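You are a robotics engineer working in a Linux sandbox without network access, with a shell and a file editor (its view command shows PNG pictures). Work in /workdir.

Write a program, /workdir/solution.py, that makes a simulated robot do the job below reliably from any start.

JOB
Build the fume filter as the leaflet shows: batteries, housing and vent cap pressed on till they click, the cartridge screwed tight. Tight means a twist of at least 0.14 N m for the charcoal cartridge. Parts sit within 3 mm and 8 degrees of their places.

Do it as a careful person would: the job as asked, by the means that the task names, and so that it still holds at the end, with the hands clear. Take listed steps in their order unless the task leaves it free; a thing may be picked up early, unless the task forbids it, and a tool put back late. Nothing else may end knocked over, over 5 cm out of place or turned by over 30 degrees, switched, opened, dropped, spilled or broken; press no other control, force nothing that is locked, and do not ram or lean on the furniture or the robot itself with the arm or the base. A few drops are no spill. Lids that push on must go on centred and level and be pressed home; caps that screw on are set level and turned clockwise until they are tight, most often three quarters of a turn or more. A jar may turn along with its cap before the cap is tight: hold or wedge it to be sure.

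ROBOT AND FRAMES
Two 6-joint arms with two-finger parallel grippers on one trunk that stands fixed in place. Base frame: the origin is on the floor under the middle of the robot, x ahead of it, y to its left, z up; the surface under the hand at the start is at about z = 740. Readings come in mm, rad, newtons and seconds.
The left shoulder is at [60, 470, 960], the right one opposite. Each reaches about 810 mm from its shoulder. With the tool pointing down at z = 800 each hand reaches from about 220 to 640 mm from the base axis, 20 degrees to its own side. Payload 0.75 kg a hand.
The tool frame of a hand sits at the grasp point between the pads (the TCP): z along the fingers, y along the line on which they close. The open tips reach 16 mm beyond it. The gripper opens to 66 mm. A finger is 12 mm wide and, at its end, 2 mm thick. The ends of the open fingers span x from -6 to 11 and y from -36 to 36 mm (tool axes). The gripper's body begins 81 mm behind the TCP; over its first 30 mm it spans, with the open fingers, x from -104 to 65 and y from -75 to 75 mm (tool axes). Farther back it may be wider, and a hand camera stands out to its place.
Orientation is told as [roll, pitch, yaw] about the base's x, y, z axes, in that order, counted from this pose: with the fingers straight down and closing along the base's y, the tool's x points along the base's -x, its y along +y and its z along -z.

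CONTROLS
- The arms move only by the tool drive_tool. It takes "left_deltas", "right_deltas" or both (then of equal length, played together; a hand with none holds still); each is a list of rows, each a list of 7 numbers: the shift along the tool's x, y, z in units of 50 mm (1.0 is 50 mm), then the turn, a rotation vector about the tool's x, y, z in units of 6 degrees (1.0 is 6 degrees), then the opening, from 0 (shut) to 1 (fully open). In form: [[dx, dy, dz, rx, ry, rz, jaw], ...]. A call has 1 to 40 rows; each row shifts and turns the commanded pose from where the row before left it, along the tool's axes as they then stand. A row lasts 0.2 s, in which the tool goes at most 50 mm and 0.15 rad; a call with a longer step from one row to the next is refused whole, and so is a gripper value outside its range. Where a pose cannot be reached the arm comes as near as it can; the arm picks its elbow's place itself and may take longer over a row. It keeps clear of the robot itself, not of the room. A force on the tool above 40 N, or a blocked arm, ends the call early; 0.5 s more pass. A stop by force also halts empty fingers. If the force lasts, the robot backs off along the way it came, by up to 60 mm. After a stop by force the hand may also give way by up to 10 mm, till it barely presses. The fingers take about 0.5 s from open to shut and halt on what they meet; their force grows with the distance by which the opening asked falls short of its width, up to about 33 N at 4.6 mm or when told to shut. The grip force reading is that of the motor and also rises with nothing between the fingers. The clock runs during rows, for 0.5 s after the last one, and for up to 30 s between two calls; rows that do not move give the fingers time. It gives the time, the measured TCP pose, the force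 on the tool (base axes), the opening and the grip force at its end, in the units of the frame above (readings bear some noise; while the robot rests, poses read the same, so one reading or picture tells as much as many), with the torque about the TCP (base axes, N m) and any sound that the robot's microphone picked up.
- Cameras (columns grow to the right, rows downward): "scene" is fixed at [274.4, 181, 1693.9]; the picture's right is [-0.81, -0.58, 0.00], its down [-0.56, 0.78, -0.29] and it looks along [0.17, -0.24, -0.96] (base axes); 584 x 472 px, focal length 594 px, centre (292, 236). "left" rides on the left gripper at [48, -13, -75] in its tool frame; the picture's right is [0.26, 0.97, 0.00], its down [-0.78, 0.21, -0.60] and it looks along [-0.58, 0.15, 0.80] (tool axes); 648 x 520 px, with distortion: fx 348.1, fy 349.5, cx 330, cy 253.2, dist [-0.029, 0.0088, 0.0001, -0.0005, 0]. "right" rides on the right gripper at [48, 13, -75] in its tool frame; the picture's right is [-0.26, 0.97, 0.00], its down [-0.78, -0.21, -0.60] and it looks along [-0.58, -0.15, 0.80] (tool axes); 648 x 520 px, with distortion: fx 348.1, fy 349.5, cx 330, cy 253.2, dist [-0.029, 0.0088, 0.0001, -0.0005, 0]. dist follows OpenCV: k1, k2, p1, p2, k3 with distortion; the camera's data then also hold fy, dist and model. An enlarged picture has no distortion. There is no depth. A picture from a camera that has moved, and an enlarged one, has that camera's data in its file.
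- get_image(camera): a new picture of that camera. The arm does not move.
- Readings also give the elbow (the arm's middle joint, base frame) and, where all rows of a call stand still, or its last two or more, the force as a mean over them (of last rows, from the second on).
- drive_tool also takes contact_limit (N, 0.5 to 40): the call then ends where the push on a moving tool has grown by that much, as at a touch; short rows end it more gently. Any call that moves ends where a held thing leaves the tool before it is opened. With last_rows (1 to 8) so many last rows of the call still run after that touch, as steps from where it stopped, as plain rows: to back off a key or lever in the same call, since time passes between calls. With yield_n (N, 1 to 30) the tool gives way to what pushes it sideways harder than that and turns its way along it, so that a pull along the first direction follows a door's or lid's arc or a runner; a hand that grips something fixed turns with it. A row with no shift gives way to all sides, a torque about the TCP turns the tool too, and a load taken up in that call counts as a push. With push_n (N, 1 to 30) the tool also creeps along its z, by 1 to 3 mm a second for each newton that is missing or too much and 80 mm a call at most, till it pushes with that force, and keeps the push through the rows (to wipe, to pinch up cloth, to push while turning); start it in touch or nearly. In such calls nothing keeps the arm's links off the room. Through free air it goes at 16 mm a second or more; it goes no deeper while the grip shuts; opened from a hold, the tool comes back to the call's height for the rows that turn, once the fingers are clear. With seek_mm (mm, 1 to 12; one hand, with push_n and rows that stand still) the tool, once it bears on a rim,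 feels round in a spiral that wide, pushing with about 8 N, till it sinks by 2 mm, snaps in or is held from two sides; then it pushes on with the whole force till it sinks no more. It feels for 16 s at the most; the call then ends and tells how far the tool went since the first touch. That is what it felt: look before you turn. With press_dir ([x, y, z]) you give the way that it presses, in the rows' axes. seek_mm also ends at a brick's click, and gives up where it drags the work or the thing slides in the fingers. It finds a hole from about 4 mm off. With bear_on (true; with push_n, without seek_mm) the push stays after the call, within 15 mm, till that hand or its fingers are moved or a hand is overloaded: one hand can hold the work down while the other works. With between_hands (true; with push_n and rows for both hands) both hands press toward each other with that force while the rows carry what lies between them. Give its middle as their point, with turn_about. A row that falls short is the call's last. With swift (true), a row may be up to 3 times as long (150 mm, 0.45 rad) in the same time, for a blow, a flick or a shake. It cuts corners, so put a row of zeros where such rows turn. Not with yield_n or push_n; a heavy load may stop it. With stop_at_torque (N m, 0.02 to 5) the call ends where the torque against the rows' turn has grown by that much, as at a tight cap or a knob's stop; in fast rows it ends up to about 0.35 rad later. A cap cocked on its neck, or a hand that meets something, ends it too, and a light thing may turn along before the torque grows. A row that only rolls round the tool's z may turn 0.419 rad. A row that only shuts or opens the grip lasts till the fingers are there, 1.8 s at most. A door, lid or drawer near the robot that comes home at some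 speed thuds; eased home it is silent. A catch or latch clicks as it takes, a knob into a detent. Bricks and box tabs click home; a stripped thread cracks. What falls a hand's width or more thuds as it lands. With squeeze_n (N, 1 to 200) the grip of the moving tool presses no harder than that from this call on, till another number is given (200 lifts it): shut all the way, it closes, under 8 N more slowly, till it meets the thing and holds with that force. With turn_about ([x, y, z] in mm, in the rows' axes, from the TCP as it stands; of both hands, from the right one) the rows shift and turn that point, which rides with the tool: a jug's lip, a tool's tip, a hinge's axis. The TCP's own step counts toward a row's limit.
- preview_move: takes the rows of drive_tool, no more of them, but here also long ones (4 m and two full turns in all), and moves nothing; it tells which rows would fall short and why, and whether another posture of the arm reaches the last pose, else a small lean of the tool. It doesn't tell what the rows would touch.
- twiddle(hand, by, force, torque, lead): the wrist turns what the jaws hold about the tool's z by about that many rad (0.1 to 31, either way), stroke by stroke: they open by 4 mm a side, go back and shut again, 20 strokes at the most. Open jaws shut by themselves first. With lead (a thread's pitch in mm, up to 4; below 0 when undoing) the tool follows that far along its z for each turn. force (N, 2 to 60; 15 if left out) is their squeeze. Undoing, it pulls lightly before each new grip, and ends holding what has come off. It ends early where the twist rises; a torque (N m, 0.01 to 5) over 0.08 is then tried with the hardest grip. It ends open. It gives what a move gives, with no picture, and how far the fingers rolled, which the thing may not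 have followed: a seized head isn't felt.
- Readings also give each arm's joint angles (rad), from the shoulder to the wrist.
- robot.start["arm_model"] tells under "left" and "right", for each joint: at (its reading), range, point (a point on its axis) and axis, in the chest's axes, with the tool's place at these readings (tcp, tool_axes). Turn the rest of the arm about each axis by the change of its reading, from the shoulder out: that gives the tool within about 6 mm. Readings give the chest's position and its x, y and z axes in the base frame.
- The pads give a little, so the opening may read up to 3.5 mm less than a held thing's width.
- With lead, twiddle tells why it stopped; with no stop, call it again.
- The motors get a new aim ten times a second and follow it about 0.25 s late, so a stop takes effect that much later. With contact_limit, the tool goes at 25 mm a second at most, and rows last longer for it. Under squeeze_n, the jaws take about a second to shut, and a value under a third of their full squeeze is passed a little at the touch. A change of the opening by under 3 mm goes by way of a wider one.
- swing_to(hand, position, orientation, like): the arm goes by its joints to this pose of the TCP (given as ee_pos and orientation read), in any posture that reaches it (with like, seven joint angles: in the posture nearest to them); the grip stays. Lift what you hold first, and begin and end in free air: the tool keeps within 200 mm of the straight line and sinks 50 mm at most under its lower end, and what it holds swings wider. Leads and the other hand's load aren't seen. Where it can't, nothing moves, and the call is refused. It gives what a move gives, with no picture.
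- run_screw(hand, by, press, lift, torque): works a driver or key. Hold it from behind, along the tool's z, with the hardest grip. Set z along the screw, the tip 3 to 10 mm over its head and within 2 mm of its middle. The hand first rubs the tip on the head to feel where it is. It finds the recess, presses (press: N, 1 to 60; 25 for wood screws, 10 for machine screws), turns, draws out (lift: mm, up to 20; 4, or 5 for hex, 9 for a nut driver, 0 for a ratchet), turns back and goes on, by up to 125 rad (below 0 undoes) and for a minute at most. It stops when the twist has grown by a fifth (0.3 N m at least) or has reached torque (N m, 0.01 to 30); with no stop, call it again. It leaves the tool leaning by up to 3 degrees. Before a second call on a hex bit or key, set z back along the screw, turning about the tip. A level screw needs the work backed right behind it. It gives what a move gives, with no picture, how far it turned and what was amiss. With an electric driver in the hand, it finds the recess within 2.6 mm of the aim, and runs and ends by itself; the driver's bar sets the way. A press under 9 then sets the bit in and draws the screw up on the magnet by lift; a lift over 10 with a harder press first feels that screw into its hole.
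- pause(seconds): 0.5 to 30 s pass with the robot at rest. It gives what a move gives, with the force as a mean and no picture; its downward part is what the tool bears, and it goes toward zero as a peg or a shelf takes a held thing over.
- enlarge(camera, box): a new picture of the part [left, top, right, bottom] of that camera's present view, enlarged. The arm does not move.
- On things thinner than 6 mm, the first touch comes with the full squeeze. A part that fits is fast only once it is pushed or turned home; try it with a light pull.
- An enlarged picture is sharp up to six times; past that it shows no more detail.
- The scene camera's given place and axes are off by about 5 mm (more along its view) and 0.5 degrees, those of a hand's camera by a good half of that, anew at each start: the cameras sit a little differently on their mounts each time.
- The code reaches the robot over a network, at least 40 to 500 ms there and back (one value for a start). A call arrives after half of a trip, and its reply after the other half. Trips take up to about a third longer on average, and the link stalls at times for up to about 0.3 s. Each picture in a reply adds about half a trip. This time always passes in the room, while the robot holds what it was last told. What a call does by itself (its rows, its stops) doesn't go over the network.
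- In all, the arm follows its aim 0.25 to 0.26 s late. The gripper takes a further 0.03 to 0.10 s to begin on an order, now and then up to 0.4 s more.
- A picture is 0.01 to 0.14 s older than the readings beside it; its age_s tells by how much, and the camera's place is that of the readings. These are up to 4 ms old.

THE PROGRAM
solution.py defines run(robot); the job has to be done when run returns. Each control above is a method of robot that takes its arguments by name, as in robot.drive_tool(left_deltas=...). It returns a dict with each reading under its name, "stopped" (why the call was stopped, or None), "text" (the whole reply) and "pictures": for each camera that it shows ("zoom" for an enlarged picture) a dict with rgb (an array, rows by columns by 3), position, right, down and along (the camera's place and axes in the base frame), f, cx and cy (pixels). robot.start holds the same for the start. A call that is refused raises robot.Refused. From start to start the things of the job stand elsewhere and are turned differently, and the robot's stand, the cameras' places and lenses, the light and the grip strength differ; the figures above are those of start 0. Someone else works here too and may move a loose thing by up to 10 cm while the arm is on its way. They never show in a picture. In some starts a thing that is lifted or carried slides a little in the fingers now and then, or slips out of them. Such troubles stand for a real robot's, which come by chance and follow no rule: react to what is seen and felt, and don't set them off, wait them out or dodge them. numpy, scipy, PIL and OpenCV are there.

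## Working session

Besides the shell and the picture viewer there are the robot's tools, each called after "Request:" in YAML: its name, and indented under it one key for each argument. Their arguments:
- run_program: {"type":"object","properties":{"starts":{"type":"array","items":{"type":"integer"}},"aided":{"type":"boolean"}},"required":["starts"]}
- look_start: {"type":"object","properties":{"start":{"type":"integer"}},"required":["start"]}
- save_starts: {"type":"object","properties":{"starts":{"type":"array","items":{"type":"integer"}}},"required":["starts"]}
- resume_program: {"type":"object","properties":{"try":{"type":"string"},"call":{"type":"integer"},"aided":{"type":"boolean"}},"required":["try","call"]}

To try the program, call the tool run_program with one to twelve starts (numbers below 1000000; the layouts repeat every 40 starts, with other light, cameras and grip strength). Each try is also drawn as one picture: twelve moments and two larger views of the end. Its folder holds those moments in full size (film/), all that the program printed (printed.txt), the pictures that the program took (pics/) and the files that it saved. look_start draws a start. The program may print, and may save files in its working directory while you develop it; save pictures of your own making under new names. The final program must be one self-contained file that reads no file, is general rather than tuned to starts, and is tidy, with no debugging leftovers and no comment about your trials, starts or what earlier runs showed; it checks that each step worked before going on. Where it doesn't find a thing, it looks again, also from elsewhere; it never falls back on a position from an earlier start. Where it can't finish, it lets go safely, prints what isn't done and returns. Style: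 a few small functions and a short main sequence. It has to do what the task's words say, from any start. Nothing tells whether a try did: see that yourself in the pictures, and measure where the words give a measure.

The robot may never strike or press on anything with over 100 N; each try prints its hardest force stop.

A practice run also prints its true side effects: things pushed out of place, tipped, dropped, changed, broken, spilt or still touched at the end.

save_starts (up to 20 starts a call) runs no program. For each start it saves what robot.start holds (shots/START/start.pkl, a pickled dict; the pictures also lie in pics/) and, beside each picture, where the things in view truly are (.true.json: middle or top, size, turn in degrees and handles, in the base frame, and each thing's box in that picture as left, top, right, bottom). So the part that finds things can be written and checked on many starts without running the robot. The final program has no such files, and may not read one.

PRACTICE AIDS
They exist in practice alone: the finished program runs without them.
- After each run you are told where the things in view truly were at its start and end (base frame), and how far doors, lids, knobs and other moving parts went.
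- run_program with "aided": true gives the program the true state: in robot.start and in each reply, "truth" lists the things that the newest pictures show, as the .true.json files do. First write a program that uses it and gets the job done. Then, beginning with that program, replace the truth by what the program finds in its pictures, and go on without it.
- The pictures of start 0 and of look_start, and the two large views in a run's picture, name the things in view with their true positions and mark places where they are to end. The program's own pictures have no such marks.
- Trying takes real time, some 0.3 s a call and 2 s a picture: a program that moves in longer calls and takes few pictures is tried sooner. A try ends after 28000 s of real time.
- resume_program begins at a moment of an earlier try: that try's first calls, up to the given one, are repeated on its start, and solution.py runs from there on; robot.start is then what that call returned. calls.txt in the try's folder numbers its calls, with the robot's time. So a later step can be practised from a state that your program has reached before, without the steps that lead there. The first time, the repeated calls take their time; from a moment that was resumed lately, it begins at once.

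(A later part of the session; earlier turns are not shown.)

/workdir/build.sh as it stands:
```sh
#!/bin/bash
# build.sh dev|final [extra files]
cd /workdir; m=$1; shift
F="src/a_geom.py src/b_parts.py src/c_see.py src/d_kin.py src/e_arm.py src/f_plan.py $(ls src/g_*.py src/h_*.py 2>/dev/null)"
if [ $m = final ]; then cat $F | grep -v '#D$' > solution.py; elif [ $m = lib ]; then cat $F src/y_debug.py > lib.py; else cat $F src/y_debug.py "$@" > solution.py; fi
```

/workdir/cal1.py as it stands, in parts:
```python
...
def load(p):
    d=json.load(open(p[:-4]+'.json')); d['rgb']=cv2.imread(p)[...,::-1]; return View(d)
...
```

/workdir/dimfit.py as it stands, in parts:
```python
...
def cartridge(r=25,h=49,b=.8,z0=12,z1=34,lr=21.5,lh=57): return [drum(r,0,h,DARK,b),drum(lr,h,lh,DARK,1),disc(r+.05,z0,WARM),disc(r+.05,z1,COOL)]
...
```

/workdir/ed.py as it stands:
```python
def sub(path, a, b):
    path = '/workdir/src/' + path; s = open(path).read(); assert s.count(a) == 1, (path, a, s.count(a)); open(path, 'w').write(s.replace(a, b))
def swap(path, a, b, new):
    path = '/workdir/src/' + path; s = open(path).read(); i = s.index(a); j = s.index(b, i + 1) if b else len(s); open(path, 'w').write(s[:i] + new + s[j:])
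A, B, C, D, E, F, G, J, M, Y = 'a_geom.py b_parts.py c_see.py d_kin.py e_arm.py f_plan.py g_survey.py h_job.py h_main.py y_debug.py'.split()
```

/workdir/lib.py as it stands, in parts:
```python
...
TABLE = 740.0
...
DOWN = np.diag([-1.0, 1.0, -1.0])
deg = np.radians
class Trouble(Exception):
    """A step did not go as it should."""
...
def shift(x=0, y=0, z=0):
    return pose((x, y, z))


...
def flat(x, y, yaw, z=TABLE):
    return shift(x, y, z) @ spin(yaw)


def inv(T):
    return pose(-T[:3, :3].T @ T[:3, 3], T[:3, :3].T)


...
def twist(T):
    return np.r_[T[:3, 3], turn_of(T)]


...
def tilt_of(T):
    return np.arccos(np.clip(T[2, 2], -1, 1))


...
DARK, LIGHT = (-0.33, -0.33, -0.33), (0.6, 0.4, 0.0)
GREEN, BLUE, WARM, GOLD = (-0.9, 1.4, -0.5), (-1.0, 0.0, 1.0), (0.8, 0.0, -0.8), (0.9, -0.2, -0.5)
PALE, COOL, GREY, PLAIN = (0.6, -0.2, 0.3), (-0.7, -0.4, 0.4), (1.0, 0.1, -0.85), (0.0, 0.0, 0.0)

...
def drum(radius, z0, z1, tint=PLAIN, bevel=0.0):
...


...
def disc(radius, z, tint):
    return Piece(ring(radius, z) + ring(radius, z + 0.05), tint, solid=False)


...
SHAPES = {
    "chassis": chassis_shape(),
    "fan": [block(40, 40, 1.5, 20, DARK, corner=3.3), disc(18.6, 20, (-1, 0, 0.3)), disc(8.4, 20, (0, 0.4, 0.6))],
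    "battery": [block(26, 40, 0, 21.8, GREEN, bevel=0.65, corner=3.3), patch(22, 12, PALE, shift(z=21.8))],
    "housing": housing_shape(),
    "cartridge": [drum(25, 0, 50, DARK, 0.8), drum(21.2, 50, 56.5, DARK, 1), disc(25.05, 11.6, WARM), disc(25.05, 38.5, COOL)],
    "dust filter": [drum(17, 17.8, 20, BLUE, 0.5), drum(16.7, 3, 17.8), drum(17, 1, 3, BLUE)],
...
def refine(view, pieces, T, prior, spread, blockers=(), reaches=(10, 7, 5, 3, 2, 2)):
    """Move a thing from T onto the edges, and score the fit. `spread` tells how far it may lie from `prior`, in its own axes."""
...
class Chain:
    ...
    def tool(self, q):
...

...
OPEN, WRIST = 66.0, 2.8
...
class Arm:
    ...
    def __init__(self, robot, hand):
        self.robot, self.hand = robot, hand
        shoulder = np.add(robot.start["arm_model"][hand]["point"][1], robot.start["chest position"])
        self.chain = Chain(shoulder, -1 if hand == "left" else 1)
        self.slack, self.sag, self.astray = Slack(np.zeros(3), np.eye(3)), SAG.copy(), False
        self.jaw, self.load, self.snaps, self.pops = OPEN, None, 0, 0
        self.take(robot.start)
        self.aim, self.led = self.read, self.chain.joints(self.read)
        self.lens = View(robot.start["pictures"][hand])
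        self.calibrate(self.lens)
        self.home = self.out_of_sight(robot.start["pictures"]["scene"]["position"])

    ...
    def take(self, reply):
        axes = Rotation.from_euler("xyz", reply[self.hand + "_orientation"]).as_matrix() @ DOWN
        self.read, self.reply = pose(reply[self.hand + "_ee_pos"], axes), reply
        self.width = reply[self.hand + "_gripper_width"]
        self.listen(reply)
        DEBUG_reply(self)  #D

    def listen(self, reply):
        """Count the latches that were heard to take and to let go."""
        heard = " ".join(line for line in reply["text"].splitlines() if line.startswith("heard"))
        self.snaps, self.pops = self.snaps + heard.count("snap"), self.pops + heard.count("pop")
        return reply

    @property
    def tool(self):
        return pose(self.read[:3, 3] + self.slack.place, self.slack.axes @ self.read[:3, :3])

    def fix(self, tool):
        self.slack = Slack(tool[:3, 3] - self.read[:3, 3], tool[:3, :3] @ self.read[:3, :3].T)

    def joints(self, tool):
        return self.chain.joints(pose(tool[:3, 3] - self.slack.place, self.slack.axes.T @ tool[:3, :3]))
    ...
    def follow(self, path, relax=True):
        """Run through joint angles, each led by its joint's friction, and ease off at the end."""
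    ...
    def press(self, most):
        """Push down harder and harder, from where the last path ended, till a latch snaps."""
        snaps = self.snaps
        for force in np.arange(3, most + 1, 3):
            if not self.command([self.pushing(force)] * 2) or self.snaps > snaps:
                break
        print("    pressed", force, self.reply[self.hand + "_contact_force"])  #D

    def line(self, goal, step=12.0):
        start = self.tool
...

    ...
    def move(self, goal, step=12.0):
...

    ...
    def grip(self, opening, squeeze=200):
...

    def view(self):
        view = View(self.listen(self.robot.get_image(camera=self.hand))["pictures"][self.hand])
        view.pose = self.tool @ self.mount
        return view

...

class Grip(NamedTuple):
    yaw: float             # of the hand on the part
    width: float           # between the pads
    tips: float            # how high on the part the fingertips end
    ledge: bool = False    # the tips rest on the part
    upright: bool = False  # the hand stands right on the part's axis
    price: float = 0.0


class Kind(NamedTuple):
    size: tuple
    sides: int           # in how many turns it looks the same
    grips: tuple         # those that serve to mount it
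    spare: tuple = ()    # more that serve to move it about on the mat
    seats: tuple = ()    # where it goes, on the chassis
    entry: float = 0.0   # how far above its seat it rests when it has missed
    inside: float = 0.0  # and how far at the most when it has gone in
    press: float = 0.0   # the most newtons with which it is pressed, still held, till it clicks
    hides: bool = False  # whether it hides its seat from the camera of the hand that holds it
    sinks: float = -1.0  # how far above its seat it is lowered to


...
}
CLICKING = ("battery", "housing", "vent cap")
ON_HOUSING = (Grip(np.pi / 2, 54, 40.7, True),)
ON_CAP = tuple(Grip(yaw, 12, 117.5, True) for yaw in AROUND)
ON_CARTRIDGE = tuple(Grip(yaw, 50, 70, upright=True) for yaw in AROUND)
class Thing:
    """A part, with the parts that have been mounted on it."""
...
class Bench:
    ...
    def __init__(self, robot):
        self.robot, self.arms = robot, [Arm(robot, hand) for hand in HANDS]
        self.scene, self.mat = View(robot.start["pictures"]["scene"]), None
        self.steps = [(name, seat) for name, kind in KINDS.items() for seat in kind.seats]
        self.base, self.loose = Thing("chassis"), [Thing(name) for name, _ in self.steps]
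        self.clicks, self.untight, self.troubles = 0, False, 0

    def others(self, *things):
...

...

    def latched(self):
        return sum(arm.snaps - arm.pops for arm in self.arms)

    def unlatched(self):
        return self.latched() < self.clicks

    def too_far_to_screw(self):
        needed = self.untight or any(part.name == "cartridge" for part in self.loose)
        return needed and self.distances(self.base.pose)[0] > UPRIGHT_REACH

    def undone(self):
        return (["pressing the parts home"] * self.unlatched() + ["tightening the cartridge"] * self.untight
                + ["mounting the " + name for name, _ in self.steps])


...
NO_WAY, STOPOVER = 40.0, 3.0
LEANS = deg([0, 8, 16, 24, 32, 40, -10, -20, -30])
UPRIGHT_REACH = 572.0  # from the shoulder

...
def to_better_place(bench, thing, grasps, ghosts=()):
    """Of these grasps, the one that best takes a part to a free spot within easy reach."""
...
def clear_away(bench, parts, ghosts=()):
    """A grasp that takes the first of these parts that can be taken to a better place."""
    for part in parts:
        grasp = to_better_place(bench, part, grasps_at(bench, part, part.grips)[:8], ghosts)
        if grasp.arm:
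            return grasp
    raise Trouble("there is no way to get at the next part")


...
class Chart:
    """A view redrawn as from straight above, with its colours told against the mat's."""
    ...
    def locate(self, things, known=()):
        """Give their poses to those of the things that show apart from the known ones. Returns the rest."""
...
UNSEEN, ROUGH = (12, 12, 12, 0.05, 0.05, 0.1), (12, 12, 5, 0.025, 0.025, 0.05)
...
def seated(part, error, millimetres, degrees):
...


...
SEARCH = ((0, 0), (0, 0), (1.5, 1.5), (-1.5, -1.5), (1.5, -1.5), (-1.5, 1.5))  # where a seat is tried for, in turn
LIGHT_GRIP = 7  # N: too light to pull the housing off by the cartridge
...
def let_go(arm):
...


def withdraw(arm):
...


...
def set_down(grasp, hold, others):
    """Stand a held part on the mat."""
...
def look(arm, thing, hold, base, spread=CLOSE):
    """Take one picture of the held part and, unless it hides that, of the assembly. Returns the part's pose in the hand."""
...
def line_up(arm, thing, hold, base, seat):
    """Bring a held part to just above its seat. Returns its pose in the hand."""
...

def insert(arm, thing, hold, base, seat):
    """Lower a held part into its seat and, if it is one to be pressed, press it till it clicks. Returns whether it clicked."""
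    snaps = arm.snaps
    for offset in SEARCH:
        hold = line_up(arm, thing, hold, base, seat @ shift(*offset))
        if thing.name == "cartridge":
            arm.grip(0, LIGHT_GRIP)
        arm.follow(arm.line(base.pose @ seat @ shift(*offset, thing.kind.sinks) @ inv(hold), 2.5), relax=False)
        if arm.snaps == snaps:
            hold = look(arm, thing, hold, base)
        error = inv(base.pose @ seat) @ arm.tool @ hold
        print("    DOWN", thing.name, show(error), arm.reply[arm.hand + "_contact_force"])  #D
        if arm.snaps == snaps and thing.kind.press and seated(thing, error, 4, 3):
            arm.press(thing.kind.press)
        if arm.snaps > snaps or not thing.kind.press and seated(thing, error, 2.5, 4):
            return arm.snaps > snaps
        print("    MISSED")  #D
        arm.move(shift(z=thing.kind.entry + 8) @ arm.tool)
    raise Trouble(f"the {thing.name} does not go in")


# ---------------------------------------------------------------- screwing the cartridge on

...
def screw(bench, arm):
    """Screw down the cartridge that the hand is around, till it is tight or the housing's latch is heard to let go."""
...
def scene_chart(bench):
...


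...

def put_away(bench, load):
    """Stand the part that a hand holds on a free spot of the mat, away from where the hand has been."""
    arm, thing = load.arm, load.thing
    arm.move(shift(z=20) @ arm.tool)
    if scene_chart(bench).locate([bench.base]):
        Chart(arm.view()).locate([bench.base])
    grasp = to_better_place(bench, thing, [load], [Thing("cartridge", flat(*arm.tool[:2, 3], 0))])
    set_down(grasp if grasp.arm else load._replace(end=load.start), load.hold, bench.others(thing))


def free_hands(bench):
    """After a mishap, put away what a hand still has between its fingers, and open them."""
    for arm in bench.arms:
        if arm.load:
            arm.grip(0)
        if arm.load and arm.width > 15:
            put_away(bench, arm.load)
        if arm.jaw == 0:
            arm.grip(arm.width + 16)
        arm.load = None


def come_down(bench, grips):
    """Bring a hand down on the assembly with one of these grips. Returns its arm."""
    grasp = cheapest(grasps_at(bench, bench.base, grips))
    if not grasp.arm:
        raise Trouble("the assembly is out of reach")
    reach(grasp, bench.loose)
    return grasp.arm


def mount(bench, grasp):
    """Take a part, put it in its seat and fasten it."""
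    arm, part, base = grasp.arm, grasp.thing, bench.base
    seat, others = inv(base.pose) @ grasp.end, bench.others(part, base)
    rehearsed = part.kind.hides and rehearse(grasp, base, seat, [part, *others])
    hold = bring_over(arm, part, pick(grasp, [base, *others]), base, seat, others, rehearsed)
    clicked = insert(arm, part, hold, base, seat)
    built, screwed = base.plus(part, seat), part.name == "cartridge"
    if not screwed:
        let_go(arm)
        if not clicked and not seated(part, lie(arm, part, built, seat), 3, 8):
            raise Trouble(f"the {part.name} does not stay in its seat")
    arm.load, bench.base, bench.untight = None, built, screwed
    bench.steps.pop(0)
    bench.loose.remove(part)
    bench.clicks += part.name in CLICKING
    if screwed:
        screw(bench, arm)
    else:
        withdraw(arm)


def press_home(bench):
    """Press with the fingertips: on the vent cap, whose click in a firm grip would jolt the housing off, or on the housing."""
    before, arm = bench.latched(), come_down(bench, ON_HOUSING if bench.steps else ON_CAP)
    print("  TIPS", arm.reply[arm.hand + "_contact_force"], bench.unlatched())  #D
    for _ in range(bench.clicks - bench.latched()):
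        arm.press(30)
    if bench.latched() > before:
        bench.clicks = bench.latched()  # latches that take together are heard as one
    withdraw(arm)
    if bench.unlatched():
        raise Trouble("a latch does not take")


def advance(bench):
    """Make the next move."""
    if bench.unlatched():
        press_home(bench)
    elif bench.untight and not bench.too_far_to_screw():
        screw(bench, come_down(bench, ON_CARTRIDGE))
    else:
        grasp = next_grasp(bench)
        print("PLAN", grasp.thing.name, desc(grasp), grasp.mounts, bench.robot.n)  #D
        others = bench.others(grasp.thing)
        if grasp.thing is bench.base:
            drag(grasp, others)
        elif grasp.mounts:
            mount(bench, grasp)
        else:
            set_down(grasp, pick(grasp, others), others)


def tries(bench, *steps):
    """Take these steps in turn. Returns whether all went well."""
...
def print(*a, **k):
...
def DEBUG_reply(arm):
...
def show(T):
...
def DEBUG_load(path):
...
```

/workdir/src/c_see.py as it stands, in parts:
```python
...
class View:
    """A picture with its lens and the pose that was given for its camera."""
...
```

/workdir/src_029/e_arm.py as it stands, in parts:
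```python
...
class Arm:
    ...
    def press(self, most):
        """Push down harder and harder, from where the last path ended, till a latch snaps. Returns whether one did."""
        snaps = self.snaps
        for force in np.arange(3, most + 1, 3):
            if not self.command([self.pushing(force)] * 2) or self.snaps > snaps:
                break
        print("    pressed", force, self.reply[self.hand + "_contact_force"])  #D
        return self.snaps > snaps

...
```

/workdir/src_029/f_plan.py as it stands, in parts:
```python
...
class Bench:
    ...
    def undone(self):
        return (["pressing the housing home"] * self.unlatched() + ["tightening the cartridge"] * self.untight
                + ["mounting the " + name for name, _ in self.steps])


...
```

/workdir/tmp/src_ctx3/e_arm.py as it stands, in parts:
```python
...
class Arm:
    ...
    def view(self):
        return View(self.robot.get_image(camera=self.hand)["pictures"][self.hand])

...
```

View /workdir/m.png

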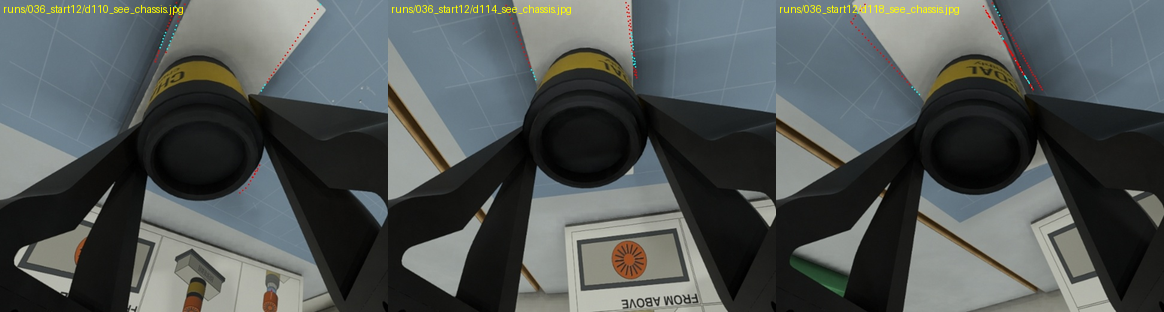

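```bash
cd /workdir; python - <<'E'
from ed import *
sub(E, "self.jaw, self.load, self.snaps, self.pops = OPEN, None, 0, 0", "self.jaw, self.load, self.snaps, self.popped = OPEN, None, 0, False")
swap(E, "        self.listen(reply)\n", "    @property", '''        heard = " ".join(line for line in reply["text"].splitlines() if line.startswith("heard"))
        self.snaps, self.popped = self.snaps + heard.count("snap"), self.popped or "pop" in heard
        DEBUG_reply(self)  #D

''')
sub(E, 'View(self.listen(self.robot.get_image(camera=self.hand))["pictures"][self.hand])', 'View(self.robot.get_image(camera=self.hand)["pictures"][self.hand])')
sub(E, '''till a latch snaps."""''', '''till a latch snaps. Returns whether one did."""''')
sub(E, '''self.reply[self.hand + "_contact_force"])  #D
''', '''self.reply[self.hand + "_contact_force"])  #D
        return self.snaps > snaps
''')
sub(F, 'CLICKING = ("battery", "housing", "vent cap")\n', '')
sub(F, "self.clicks, self.untight, self.troubles = 0, False, 0", "self.untight, self.cap_loose, self.troubles = False, False, 0")
swap(F, "    def latched(self):", "    def too_far_to_screw", '''    def unlatched(self):
        """Whether the housing's latch was heard to let go."""
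        return any(arm.popped for arm in self.arms)

    def relatched(self):
        for arm in self.arms:
            arm.popped = False

''')
sub(F, '''(["pressing the parts home"] * self.unlatched() + ["tightening the cartridge"] * self.untight
                + ["mounting the " + name for name, _ in self.steps])''', '''(["pressing the housing home"] * self.unlatched() + ["tightening the cartridge"] * self.untight
                + ["mounting the " + name for name, _ in self.steps] + ["pressing the vent cap home"] * self.cap_loose)''')
swap(J, "def insert(", "# ---------------------------------------------------------------- screwing", '''def holds_fast(arm, pull):
    """Try to lift the held part by so many mm, which the soft joints make a light pull. Returns whether it stayed."""
    height = arm.read[2, 3]
    arm.follow(arm.line(shift(z=pull) @ arm.tool))
    print("    PULL", arm.read[2, 3] - height, arm.reply[arm.hand + "_contact_force"])  #D
    return arm.read[2, 3] < height + 0.45 * pull


def insert(arm, thing, hold, base, seat):
    """Lower a held part into its seat and, if it is one to be pressed, press it till it clicks. Returns whether it latched."""
    snaps, kind = arm.snaps, thing.kind
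    for offset in SEARCH:
        hold = line_up(arm, thing, hold, base, seat @ shift(*offset))
        if thing.name == "cartridge":
            arm.grip(0, LIGHT_GRIP)
        arm.follow(arm.line(base.pose @ seat @ shift(*offset, kind.sinks) @ inv(hold), 2.5), relax=False)
        if arm.snaps > snaps:
            return True
        hold = look(arm, thing, hold, base)
        error = inv(base.pose @ seat) @ arm.tool @ hold
        print("    DOWN", thing.name, show(error), arm.reply[arm.hand + "_contact_force"])  #D
        if not kind.press and seated(thing, error, 2.5, 4):
            return False
        pressed = kind.press and seated(thing, error, 4, 3)
        if pressed and arm.press(kind.press) or holds_fast(arm, kind.entry + 8) and pressed:
            return True
        print("    MISSED")  #D
    raise Trouble(f"the {thing.name} does not go in")


''')
swap(M, "def put_away", "def come_down", '''def put_away(bench, load):
    """Stand the part that a hand holds on a free spot of the mat, away from where the hand has been."""
    arm, thing = load.arm, load.thing
    arm.move(shift(z=20) @ arm.tool)
    if scene_chart(bench).locate([bench.base]):
        Chart(arm.view()).locate([bench.base])
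    grasp = to_better_place(bench, thing, [load], [Thing("cartridge", flat(*arm.tool[:2, 3], 0))])
    set_down(grasp if grasp.arm else load._replace(end=load.start), load.hold, bench.others(thing))


def free_hands(bench):
    """After a mishap, put away what a hand still has between its fingers, and open them."""
    for arm in bench.arms:
        for _ in range(2):
            if arm.load:
                arm.grip(0)
            if arm.load and arm.width > 15:
                tries(bench, lambda bench: put_away(bench, arm.load))
        if arm.jaw == 0:
            let_go(arm)
            withdraw(arm)
        arm.load = None


''')
sub(M, '''Returns its arm."""''', '''Returns the grasp."""''')
sub(M, "    return grasp.arm\n", "    return grasp\n")
sub(M, "    bench.clicks += part.name in CLICKING\n", '''    bench.cap_loose = part.name == "vent cap" and not clicked
    if part.kind.press:
        bench.relatched()
''')
swap(M, "def press_home", "    else:\n        grasp = next_grasp", '''def press_home(bench, grips):
    """Press with the fingertips till a latch snaps. If none does, twice, the part has to be all the way down already."""
    for _ in range(2):
        grasp = come_down(bench, grips)
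        clicked, height = grasp.arm.press(30), (grasp.arm.tool @ grasp.hold)[2, 3]
        print("  TIPS", clicked, "%.1f" % (height - TABLE))  #D
        withdraw(grasp.arm)
        if clicked:
            return
    if height > TABLE:
        raise Trouble("a latch does not take")


def advance(bench):
    """Make the next move."""
    if bench.unlatched():
        press_home(bench, ON_HOUSING)
        bench.relatched()
    elif bench.cap_loose:
        press_home(bench, ON_CAP)  # its click in a firm grip would jolt the housing off
        bench.cap_loose = False
    elif bench.untight and not bench.too_far_to_screw():
        screw(bench, come_down(bench, ON_CARTRIDGE).arm)
''')
E
./build.sh lib; python -c "import lib"; ls runs/030_start11/z*.jpg runs/030_start14/z*.jpg | tr '\n' ' '; python -c "
import cv2,glob; print(cv2.imread(sorted(glob.glob('runs/030_start11/z*.jpg'))[-1]).shape)"; grep -E "TRUTH|Trouble" runs/030_start11/log.txt | head -8 | cut -c1-250;  grep -E "TRUTH|Trouble" runs/030_start14/log.txt | tail -3 | cut -c1-250
```

```text
runs/030_start11/z003.jpg runs/030_start11/z020.jpg runs/030_start11/z041.jpg runs/030_start11/z048.jpg runs/030_start11/z055.jpg runs/030_start11/z062.jpg runs/030_start11/z069.jpg runs/030_start11/z076.jpg runs/030_start11/z083.jpg runs/030_start11/z090.jpg runs/030_start11/z097.jpg runs/030_start11/z104.jpg runs/030_start11/z111.jpg runs/030_start11/z118.jpg runs/030_start14/z003.jpg runs/030_start14/z039.jpg runs/030_start14/z066.jpg runs/030_start14/z100.jpg runs/030_start14/z128.jpg runs/030_start14/z132.jpg runs/030_start14/z152.jpg runs/030_start14/z166.jpg runs/030_start14/z173.jpg runs/030_start14/z180.jpg runs/030_start14/z187.jpg runs/030_start14/z194.jpg runs/030_start14/z201.jpg runs/030_start14/z208.jpg runs/030_start14/z215.jpg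 runs/030_start14/z222.jpg runs/030_start14/z229.jpg runs/030_start14/z236.jpg (472, 584, 3)
TRUTH 3 chas 475,-57,0 y87; fan 317,146,0 y102; dust 382,259,0 y69; batt 425,111,0 y179; batt 456,-183,0 y15; hous 499,139,0 y-78; cart 351,-56,0 y-53; vent 361,-180,0 y116;
TRUTH 20 chas 434,-61,0 y86; fan 317,146,0 y102; dust 382,259,0 y69; batt 425,111,0 y179; batt 456,-183,0 y15; hous 499,139,0 y-78; cart 351,-56,0 y-53; vent 361,-180,0 y116;
Trouble: the fan is not in the hand
TRUTH 41 chas 434,-61,0 y86; fan 432,-60,33 y86 TILT1; dust 382,259,0 y69; batt 425,111,0 y179; batt 456,-183,0 y15; hous 499,139,0 y-78; cart 351,-56,0 y-53; vent 361,-180,0 y116;
Trouble: the left arm fell short: stopped in row 9 (left hand): the held thing left the tool; the commanded pose is now the measured one
TRUTH 48 chas 434,-61,0 y86; fan 300,44,0 y-23 TILT180; dust 382,259,0 y69; batt 425,111,0 y179; batt 456,-183,0 y15; hous 499,139,0 y-78; cart 351,-56,0 y-53; vent 361,-180,0 y116;
Trouble: not found: fan
TRUTH 55 chas 434,-61,0 y86; fan 300,44,0 y-23 TILT180; dust 382,259,0 y69; batt 425,111,0 y179; batt 456,-183,0 y15; hous 499,139,0 y-78; cart 351,-56,0 y-53; vent 361,-180,0 y116;
Trouble: not found: cartridge
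TRUTH 236 chas 381,24,0 y-176; fan 381,23,11 y4; dust 370,118,0 y-10; batt 426,27,11 y3; batt 336,20,11 y4; hous 381,24,11 y-176; cart 222,154,-9 y-61 TILT90; vent 370,-154,0 y121;
Trouble: not found: cartridge
```

```bash
cd /workdir; ls runs/030_start11/pics | tail -8 | tr '\n' ' '; ls runs/030_start14/pics | tail -6 | tr '\n' ' '; f=$(ls runs/030_start11/pics/*left.png | tail -1); g=$(ls runs/030_start14/pics/*left.png | tail -1); python mont.py m.png 2 1.0 runs/030_start11/z055.jpg runs/030_start14/z236.jpg $f $g
```

```text
147_right.json 147_right.png 149_zoom.json 149_zoom.png 151_left.json 151_left.png 155_right.json 155_right.png 281_zoom.json 281_zoom.png 284_left.json 284_left.png 287_right.json 287_right.png 
```

View /workdir/m.png

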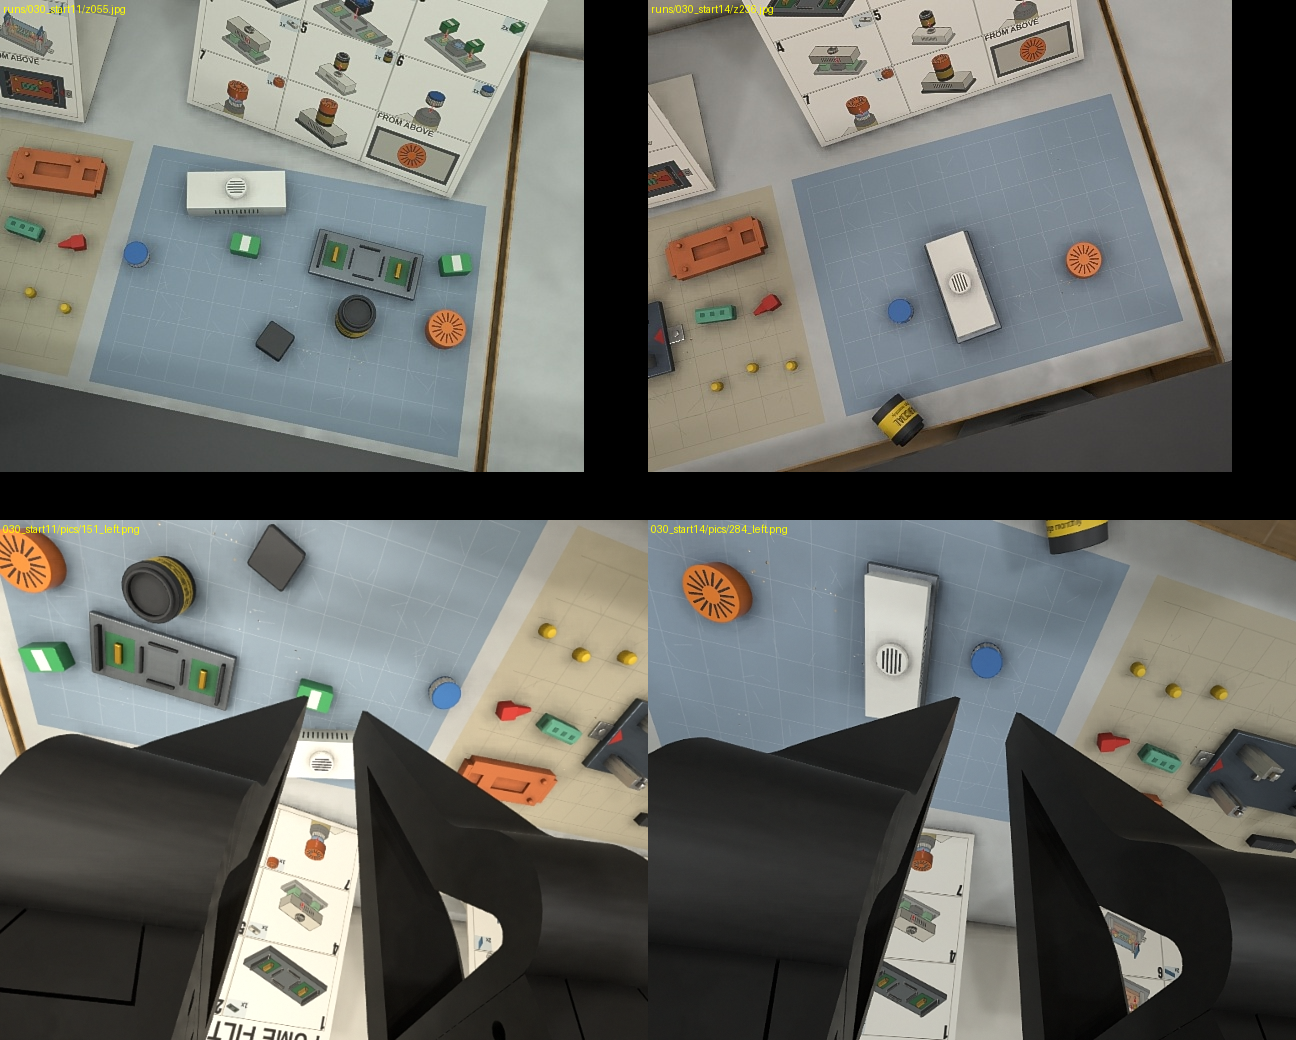

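```bash
cd /workdir; for f in $(grep -l "left the tool" runs/*/log.txt runs/*/printed.txt 2>/dev/null | xargs -n1 dirname | sort -u); do g=$f/log.txt; [ -f $g ] || g=$f/printed.txt; echo "== $f"; grep -m1 -B4 -A3 "left the tool" $g | sed 's/  */ /g' | cut -c1-210; done; for f in runs/0{28,29,30,36}*; do grep -H -E "held .* change" $f/log.txt | awk '{s=$0; sub(/.*change \[/,"",s); split(s,a," "); if (a[1]^2+a[2]^2+a[3]^2>6) print}' | sed 's/  */ /g' | cut -c6-130 | head -3; done
```

```text
== runs/009_start13
 #16 sight battery 0.96 moved [0.2 0.1 0.0 | 0.0 0.0 0.0] slack [0.0 0.0 -0.8 | -0.6 1.4 -3.2]
 pick battery 22 [0.6 1.2 4.8 | -0.4 0.1 0.1]
 #17 sight battery 0.96 moved [-0.0 0.3 0.0 | 0.0 0.0 0.0] slack [-0.0 0.0 -0.9 | -0.6 1.4 -3.2]
 pick battery 0 [-0.6 1.2 0.8 | -0.2 -0.1 -0.0]
 >> 67.2 right ['stopped in row 5 (right hand): the held thing left the tool; the commanded pose is now the measured one']
Traceback (most recent call last):
== runs/011_start3
 #3 sight chassis 0.73 moved [-0.0 0.0 0.0 | 0.0 0.0 0.0] slack [0.0 0.0 -2.6 | 0.8 -2.2 -2.7]
 pick chassis 4 [0.9 0.1 -1.1 | -0.2 -0.1 -0.0]
 gripped 46.5 33.1
 #4 held chassis 0.73 change [-0.2 0.0 0.3 | 0.7 0.6 0.1] width 46.5
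 >> 31.3 left ['stopped in row 5 (left hand): the held thing left the tool; the commanded pose is now the measured one']
TROUBLE the left arm fell short: stopped in row 5 (left hand): the held thing left the tool; the commanded pose is now the measured one
TRUTH [('chassis', [476.0, 55.0, 750.0], -175.0, 0, [740.0, 761.0]), ('fan', [354.0, -121.0, 750.0], 140.0, 0, [740.0, 760.0]), ('dust filter', [506.0, 141.0, 750.0], 1.0, 0, [740.0, 760.0]), ('battery', [451.0
PLAN fan 3.4L32/40(0.9,1.3) True 22
== runs/029_start10
 #57 sight battery 1.00 moved [0.3 0.2 0.0 | 0.0 0.0 0.0] slack [0.0 0.0 0.4 | 0.5 2.4 2.9]
 reach battery 0 [-0.7 0.9 -1.7 | 0.1 0.2 0.2]
 gripped 39.5 26.8
 #58 held battery 1.00 change [0.2 0.1 -0.1 | 0.0 -0.1 -0.1] width 39.5
 >> 351.1 left ['stopped in row 7 (left hand): the held thing left the tool; the commanded pose is now the measured one']
Trouble: the left arm fell short: stopped in row 7 (left hand): the held thing left the tool; the commanded pose is now the measured one
TRUTH 174 chas 408,64,0 y-176; fan 408,63,11 y-86; dust 462,146,0 y-171; batt 415,-14,0 y-107; batt 363,60,11 y4; hous 583,200,0 y42; cart 302,-51,0 y81; vent 559,-101,0 y-62;
 found chassis 1.30 [411.4 73.2 740.0 | -0.0 -0.0 -175.9] 0
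== runs/030_start11
 #9 sight chassis 0.79 moved [1.6 -3.4 0.0 | 0.0 0.0 0.0] slack [0.0 0.0 -1.2 | -0.1 0.0 -0.2]
 #10 held fan 0.25 change [0.4 -0.0 0.8 | -0.0 -0.3 0.0] width 38.4
Trouble: the fan is not in the hand
TRUTH 41 chas 434,-61,0 y86; fan 432,-60,33 y86 TILT1; dust 382,259,0 y69; batt 425,111,0 y179; batt 456,-183,0 y15; hous 499,139,0 y-78; cart 351,-56,0 y-53; vent 361,-180,0 y116;
 >> 87.0 left ['stopped in row 9 (left hand): the held thing left the tool; the commanded pose is now the measured one']
Trouble: the left arm fell short: stopped in row 9 (left hand): the held thing left the tool; the commanded pose is now the measured one
TRUTH 48 chas 434,-61,0 y86; fan 300,44,0 y-23 TILT180; dust 382,259,0 y69; batt 425,111,0 y179; batt 456,-183,0 y15; hous 499,139,0 y-78; cart 351,-56,0 y-53; vent 361,-180,0 y116;
 found chassis 1.35 [429.0 -62.6 740.0 | 0.0 0.0 85.5] 4
== runs/030_start14
 #65 sight cartridge 0.76 moved [-0.5 -0.7 0.0 | 0.0 0.0 0.0] slack [0.0 -0.0 -2.3 | 0.8 0.3 0.7]
 reach cartridge 0 [0.5 0.7 1.4 | 0.1 0.1 -0.2]
 gripped 48.2 23.6
 #66 held cartridge 0.66 change [-0.2 -0.0 -0.1 | -0.0 0.0 0.6] width 48.2
 >> 330.5 left ['stopped in row 6 (left hand): the held thing left the tool; the commanded pose is now the measured one']
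Trouble: the left arm fell short: stopped in row 6 (left hand): the held thing left the tool; the commanded pose is now the measured one
TRUTH 166 chas 381,24,0 y-176; fan 381,23,11 y4; dust 370,118,0 y-10; batt 426,27,11 y3; batt 336,20,11 y4; hous 381,24,11 y-176; cart 222,154,-9 y-61 TILT90; vent 370,-154,0 y121;
 found chassis 1.12 [378.0 19.2 740.0 | -0.0 -0.0 -175.7] 0
029_start0/log.txt: #9 held fan 0.74 change [-2.3 -0.2 2.1 | -0.0 2.4 0.1] width 38.9
029_start10/log.txt: #121 held dust filter 0.85 change [0.1 0.1 -3.3 | 0.0 -0.4 -0.0] width 32.5
030_start14/log.txt: #5 held fan 0.81 change [1.0 0.0 -5.7 | 0.0 -2.6 -0.0] width 38.8
030_start6/log.txt: #92 held housing 0.72 change [-0.7 2.4 0.1 | -0.4 -0.1 -0.1] width 55.1
030_start8/log.txt: #34 held battery 0.95 change [-0.7 0.1 -12.3 | 0.1 0.1 -0.0] width 38.7
030_start8/log.txt: #47 held housing 0.89 change [1.1 -0.0 -4.6 | -0.1 -3.5 -0.0] width 55.2
036_start12/log.txt: #20 held fan 0.73 change [-2.4 0.4 2.2 | 0.1 2.4 0.0] width 38.9
036_start15/log.txt: #15 held fan 0.74 change [-1.8 -0.4 1.7 | -0.0 0.5 0.0] width 38.9
036_start15/log.txt: #136 held cartridge 0.70 change [-1.0 -0.0 3.0 | 0.4 2.3 -0.3] width 48.3
036_start15/log.txt: #142 held cartridge 0.53 change [-2.5 -0.2 0.6 | 0.2 2.7 -0.2] width 48.6grep: runs/028_start2/log.txt: No such file or directory
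grep: runs/028_start3/log.txt: No such file or directory
```

```bash
cd /workdir; python - <<'E'
from ed import *
# shapes
sub(B, '''    "cartridge": [drum(25, 0, 50, DARK, 0.8), drum(21.2, 50, 56.5, DARK, 1), disc(25.05, 11.6, WARM), disc(25.05, 38.5, COOL)],''',
       '''    "cartridge": [drum(25, 0, 11.6, DARK), drum(25, 11.6, 38.5, WARM), drum(25, 38.5, 50, DARK, 0.8), drum(21.2, 50, 56.5, DARK, 1)],''')
sub(A, "PALE, COOL, GREY, PLAIN = (0.6, -0.2, 0.3), (-0.7, -0.4, 0.4), (1.0", "PALE, GREY, PLAIN = (0.6, -0.2, 0.3), (1.0")
E
./build.sh lib; cat > cart1.py <<'E'
import glob, os
from lib import *
new = SHAPES['cartridge']; res = {}
for f in sorted(glob.glob('runs/036_start*/d*cartridge.jpg') + glob.glob('runs/030_start1[1-9]/d*cartridge.jpg'))[::3]:
    p = os.path.dirname(f) + '/e%s.pkl' % os.path.basename(f)[1:4]
    if not os.path.exists(p): continue
    view, P, T, bl = DEBUG_load(p)
    a = refine(view, P, T, T, ROUGH, bl, (4, 3, 2, 2)); b = refine(view, new, T, T, ROUGH, bl, (4, 3, 2, 2))
    res.setdefault(os.path.basename(f)[5:8], []).append([a[1], b[1], *twist(inv(a[0]) @ b[0])[:3], np.degrees(tilt_of(inv(a[0]) @ b[0]))])
np.set_printoptions(precision=2)
for k, v in res.items(): v = np.array(v); print(k, len(v), 'mean', v.mean(0), 'sd', v.std(0), 'min', v[:, :2].min(0))
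E
python cart1.py
```

```text
see 42 mean [ 0.71  0.71 -0.02  0.07  0.15  0.14] sd [0.12 0.12 0.06 0.25 0.21 0.21] min [0.42 0.41]
hel 72 mean [ 0.56  0.57 -0.09  0.02  0.08  0.15] sd [0.17 0.16 0.29 0.13 0.17 0.28] min [0.24 0.24]
lie 28 mean [ 0.74  0.72 -0.01  0.01  0.05  0.08] sd [0.13 0.12 0.04 0.04 0.07 0.11] min [0.33 0.33]
```

```bash
cd /workdir; python - <<'E'
from ed import *
open('src/b_parts.py', 'a').write('''# A part that has fallen over shows the colour of its first face, but for the band round these two: its length and colour.
BANDS = {"cartridge": (27, (0.25, 0.05, -1.1)), "dust filter": (20, (-0.1, -0.05, -0.05))}
''')
swap(F, "class Grip(NamedTuple):", "class Kind", '''LEANS = (0, 8, 16, 24, 32, 40, -10, -20, -30)


class Grip(NamedTuple):
    yaw: float             # of the hand on the part
    width: float           # between the pads
    tips: float            # how high on the part the fingertips end
    ledge: bool = False    # the tips rest on the part
    leans: tuple = LEANS   # of the hand, in degrees
    ahead: float = 3.75    # how far the grasp point lies behind the part's middle
    price: float = 0.0


''')
sub(F, "LEANS = deg([0, 8, 16, 24, 32, 40, -10, -20, -30])\n", "")
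E
grep -n "upright" src/*.py
```

```text
src/b_parts.py:15:    upright = pose(axes=turn((np.pi / 2, 0, 0)))
src/b_parts.py:17:    vents = [patch(1.95, 15, DARK, spin(a) @ shift(6 * k, -28, 15) @ upright) for k in range(-5, 6) for a in (0, np.pi)]
src/f_plan.py:40:    "cartridge": Kind((50, 50, 57), ROUND, (Grip(0, 50, 26, upright=True),), (Grip(0, 50, 26),), (shift(z=42.5),),
src/f_plan.py:47:ON_CARTRIDGE = tuple(Grip(yaw, 50, 70, upright=True) for yaw in AROUND)
src/f_plan.py:153:        for lean in LEANS[:1] if grip.upright else LEANS:
src/f_plan.py:155:            tool = spin(grip.yaw) @ pose((0, 0, height), turn((0, -lean, 0)) @ DOWN) @ shift(0 if grip.upright else -3.75, 0, -PADS)
src/f_plan.py:263:    """A grasp that slides the assembly to where a hand can stand upright on it, or that first clears its way."""
```

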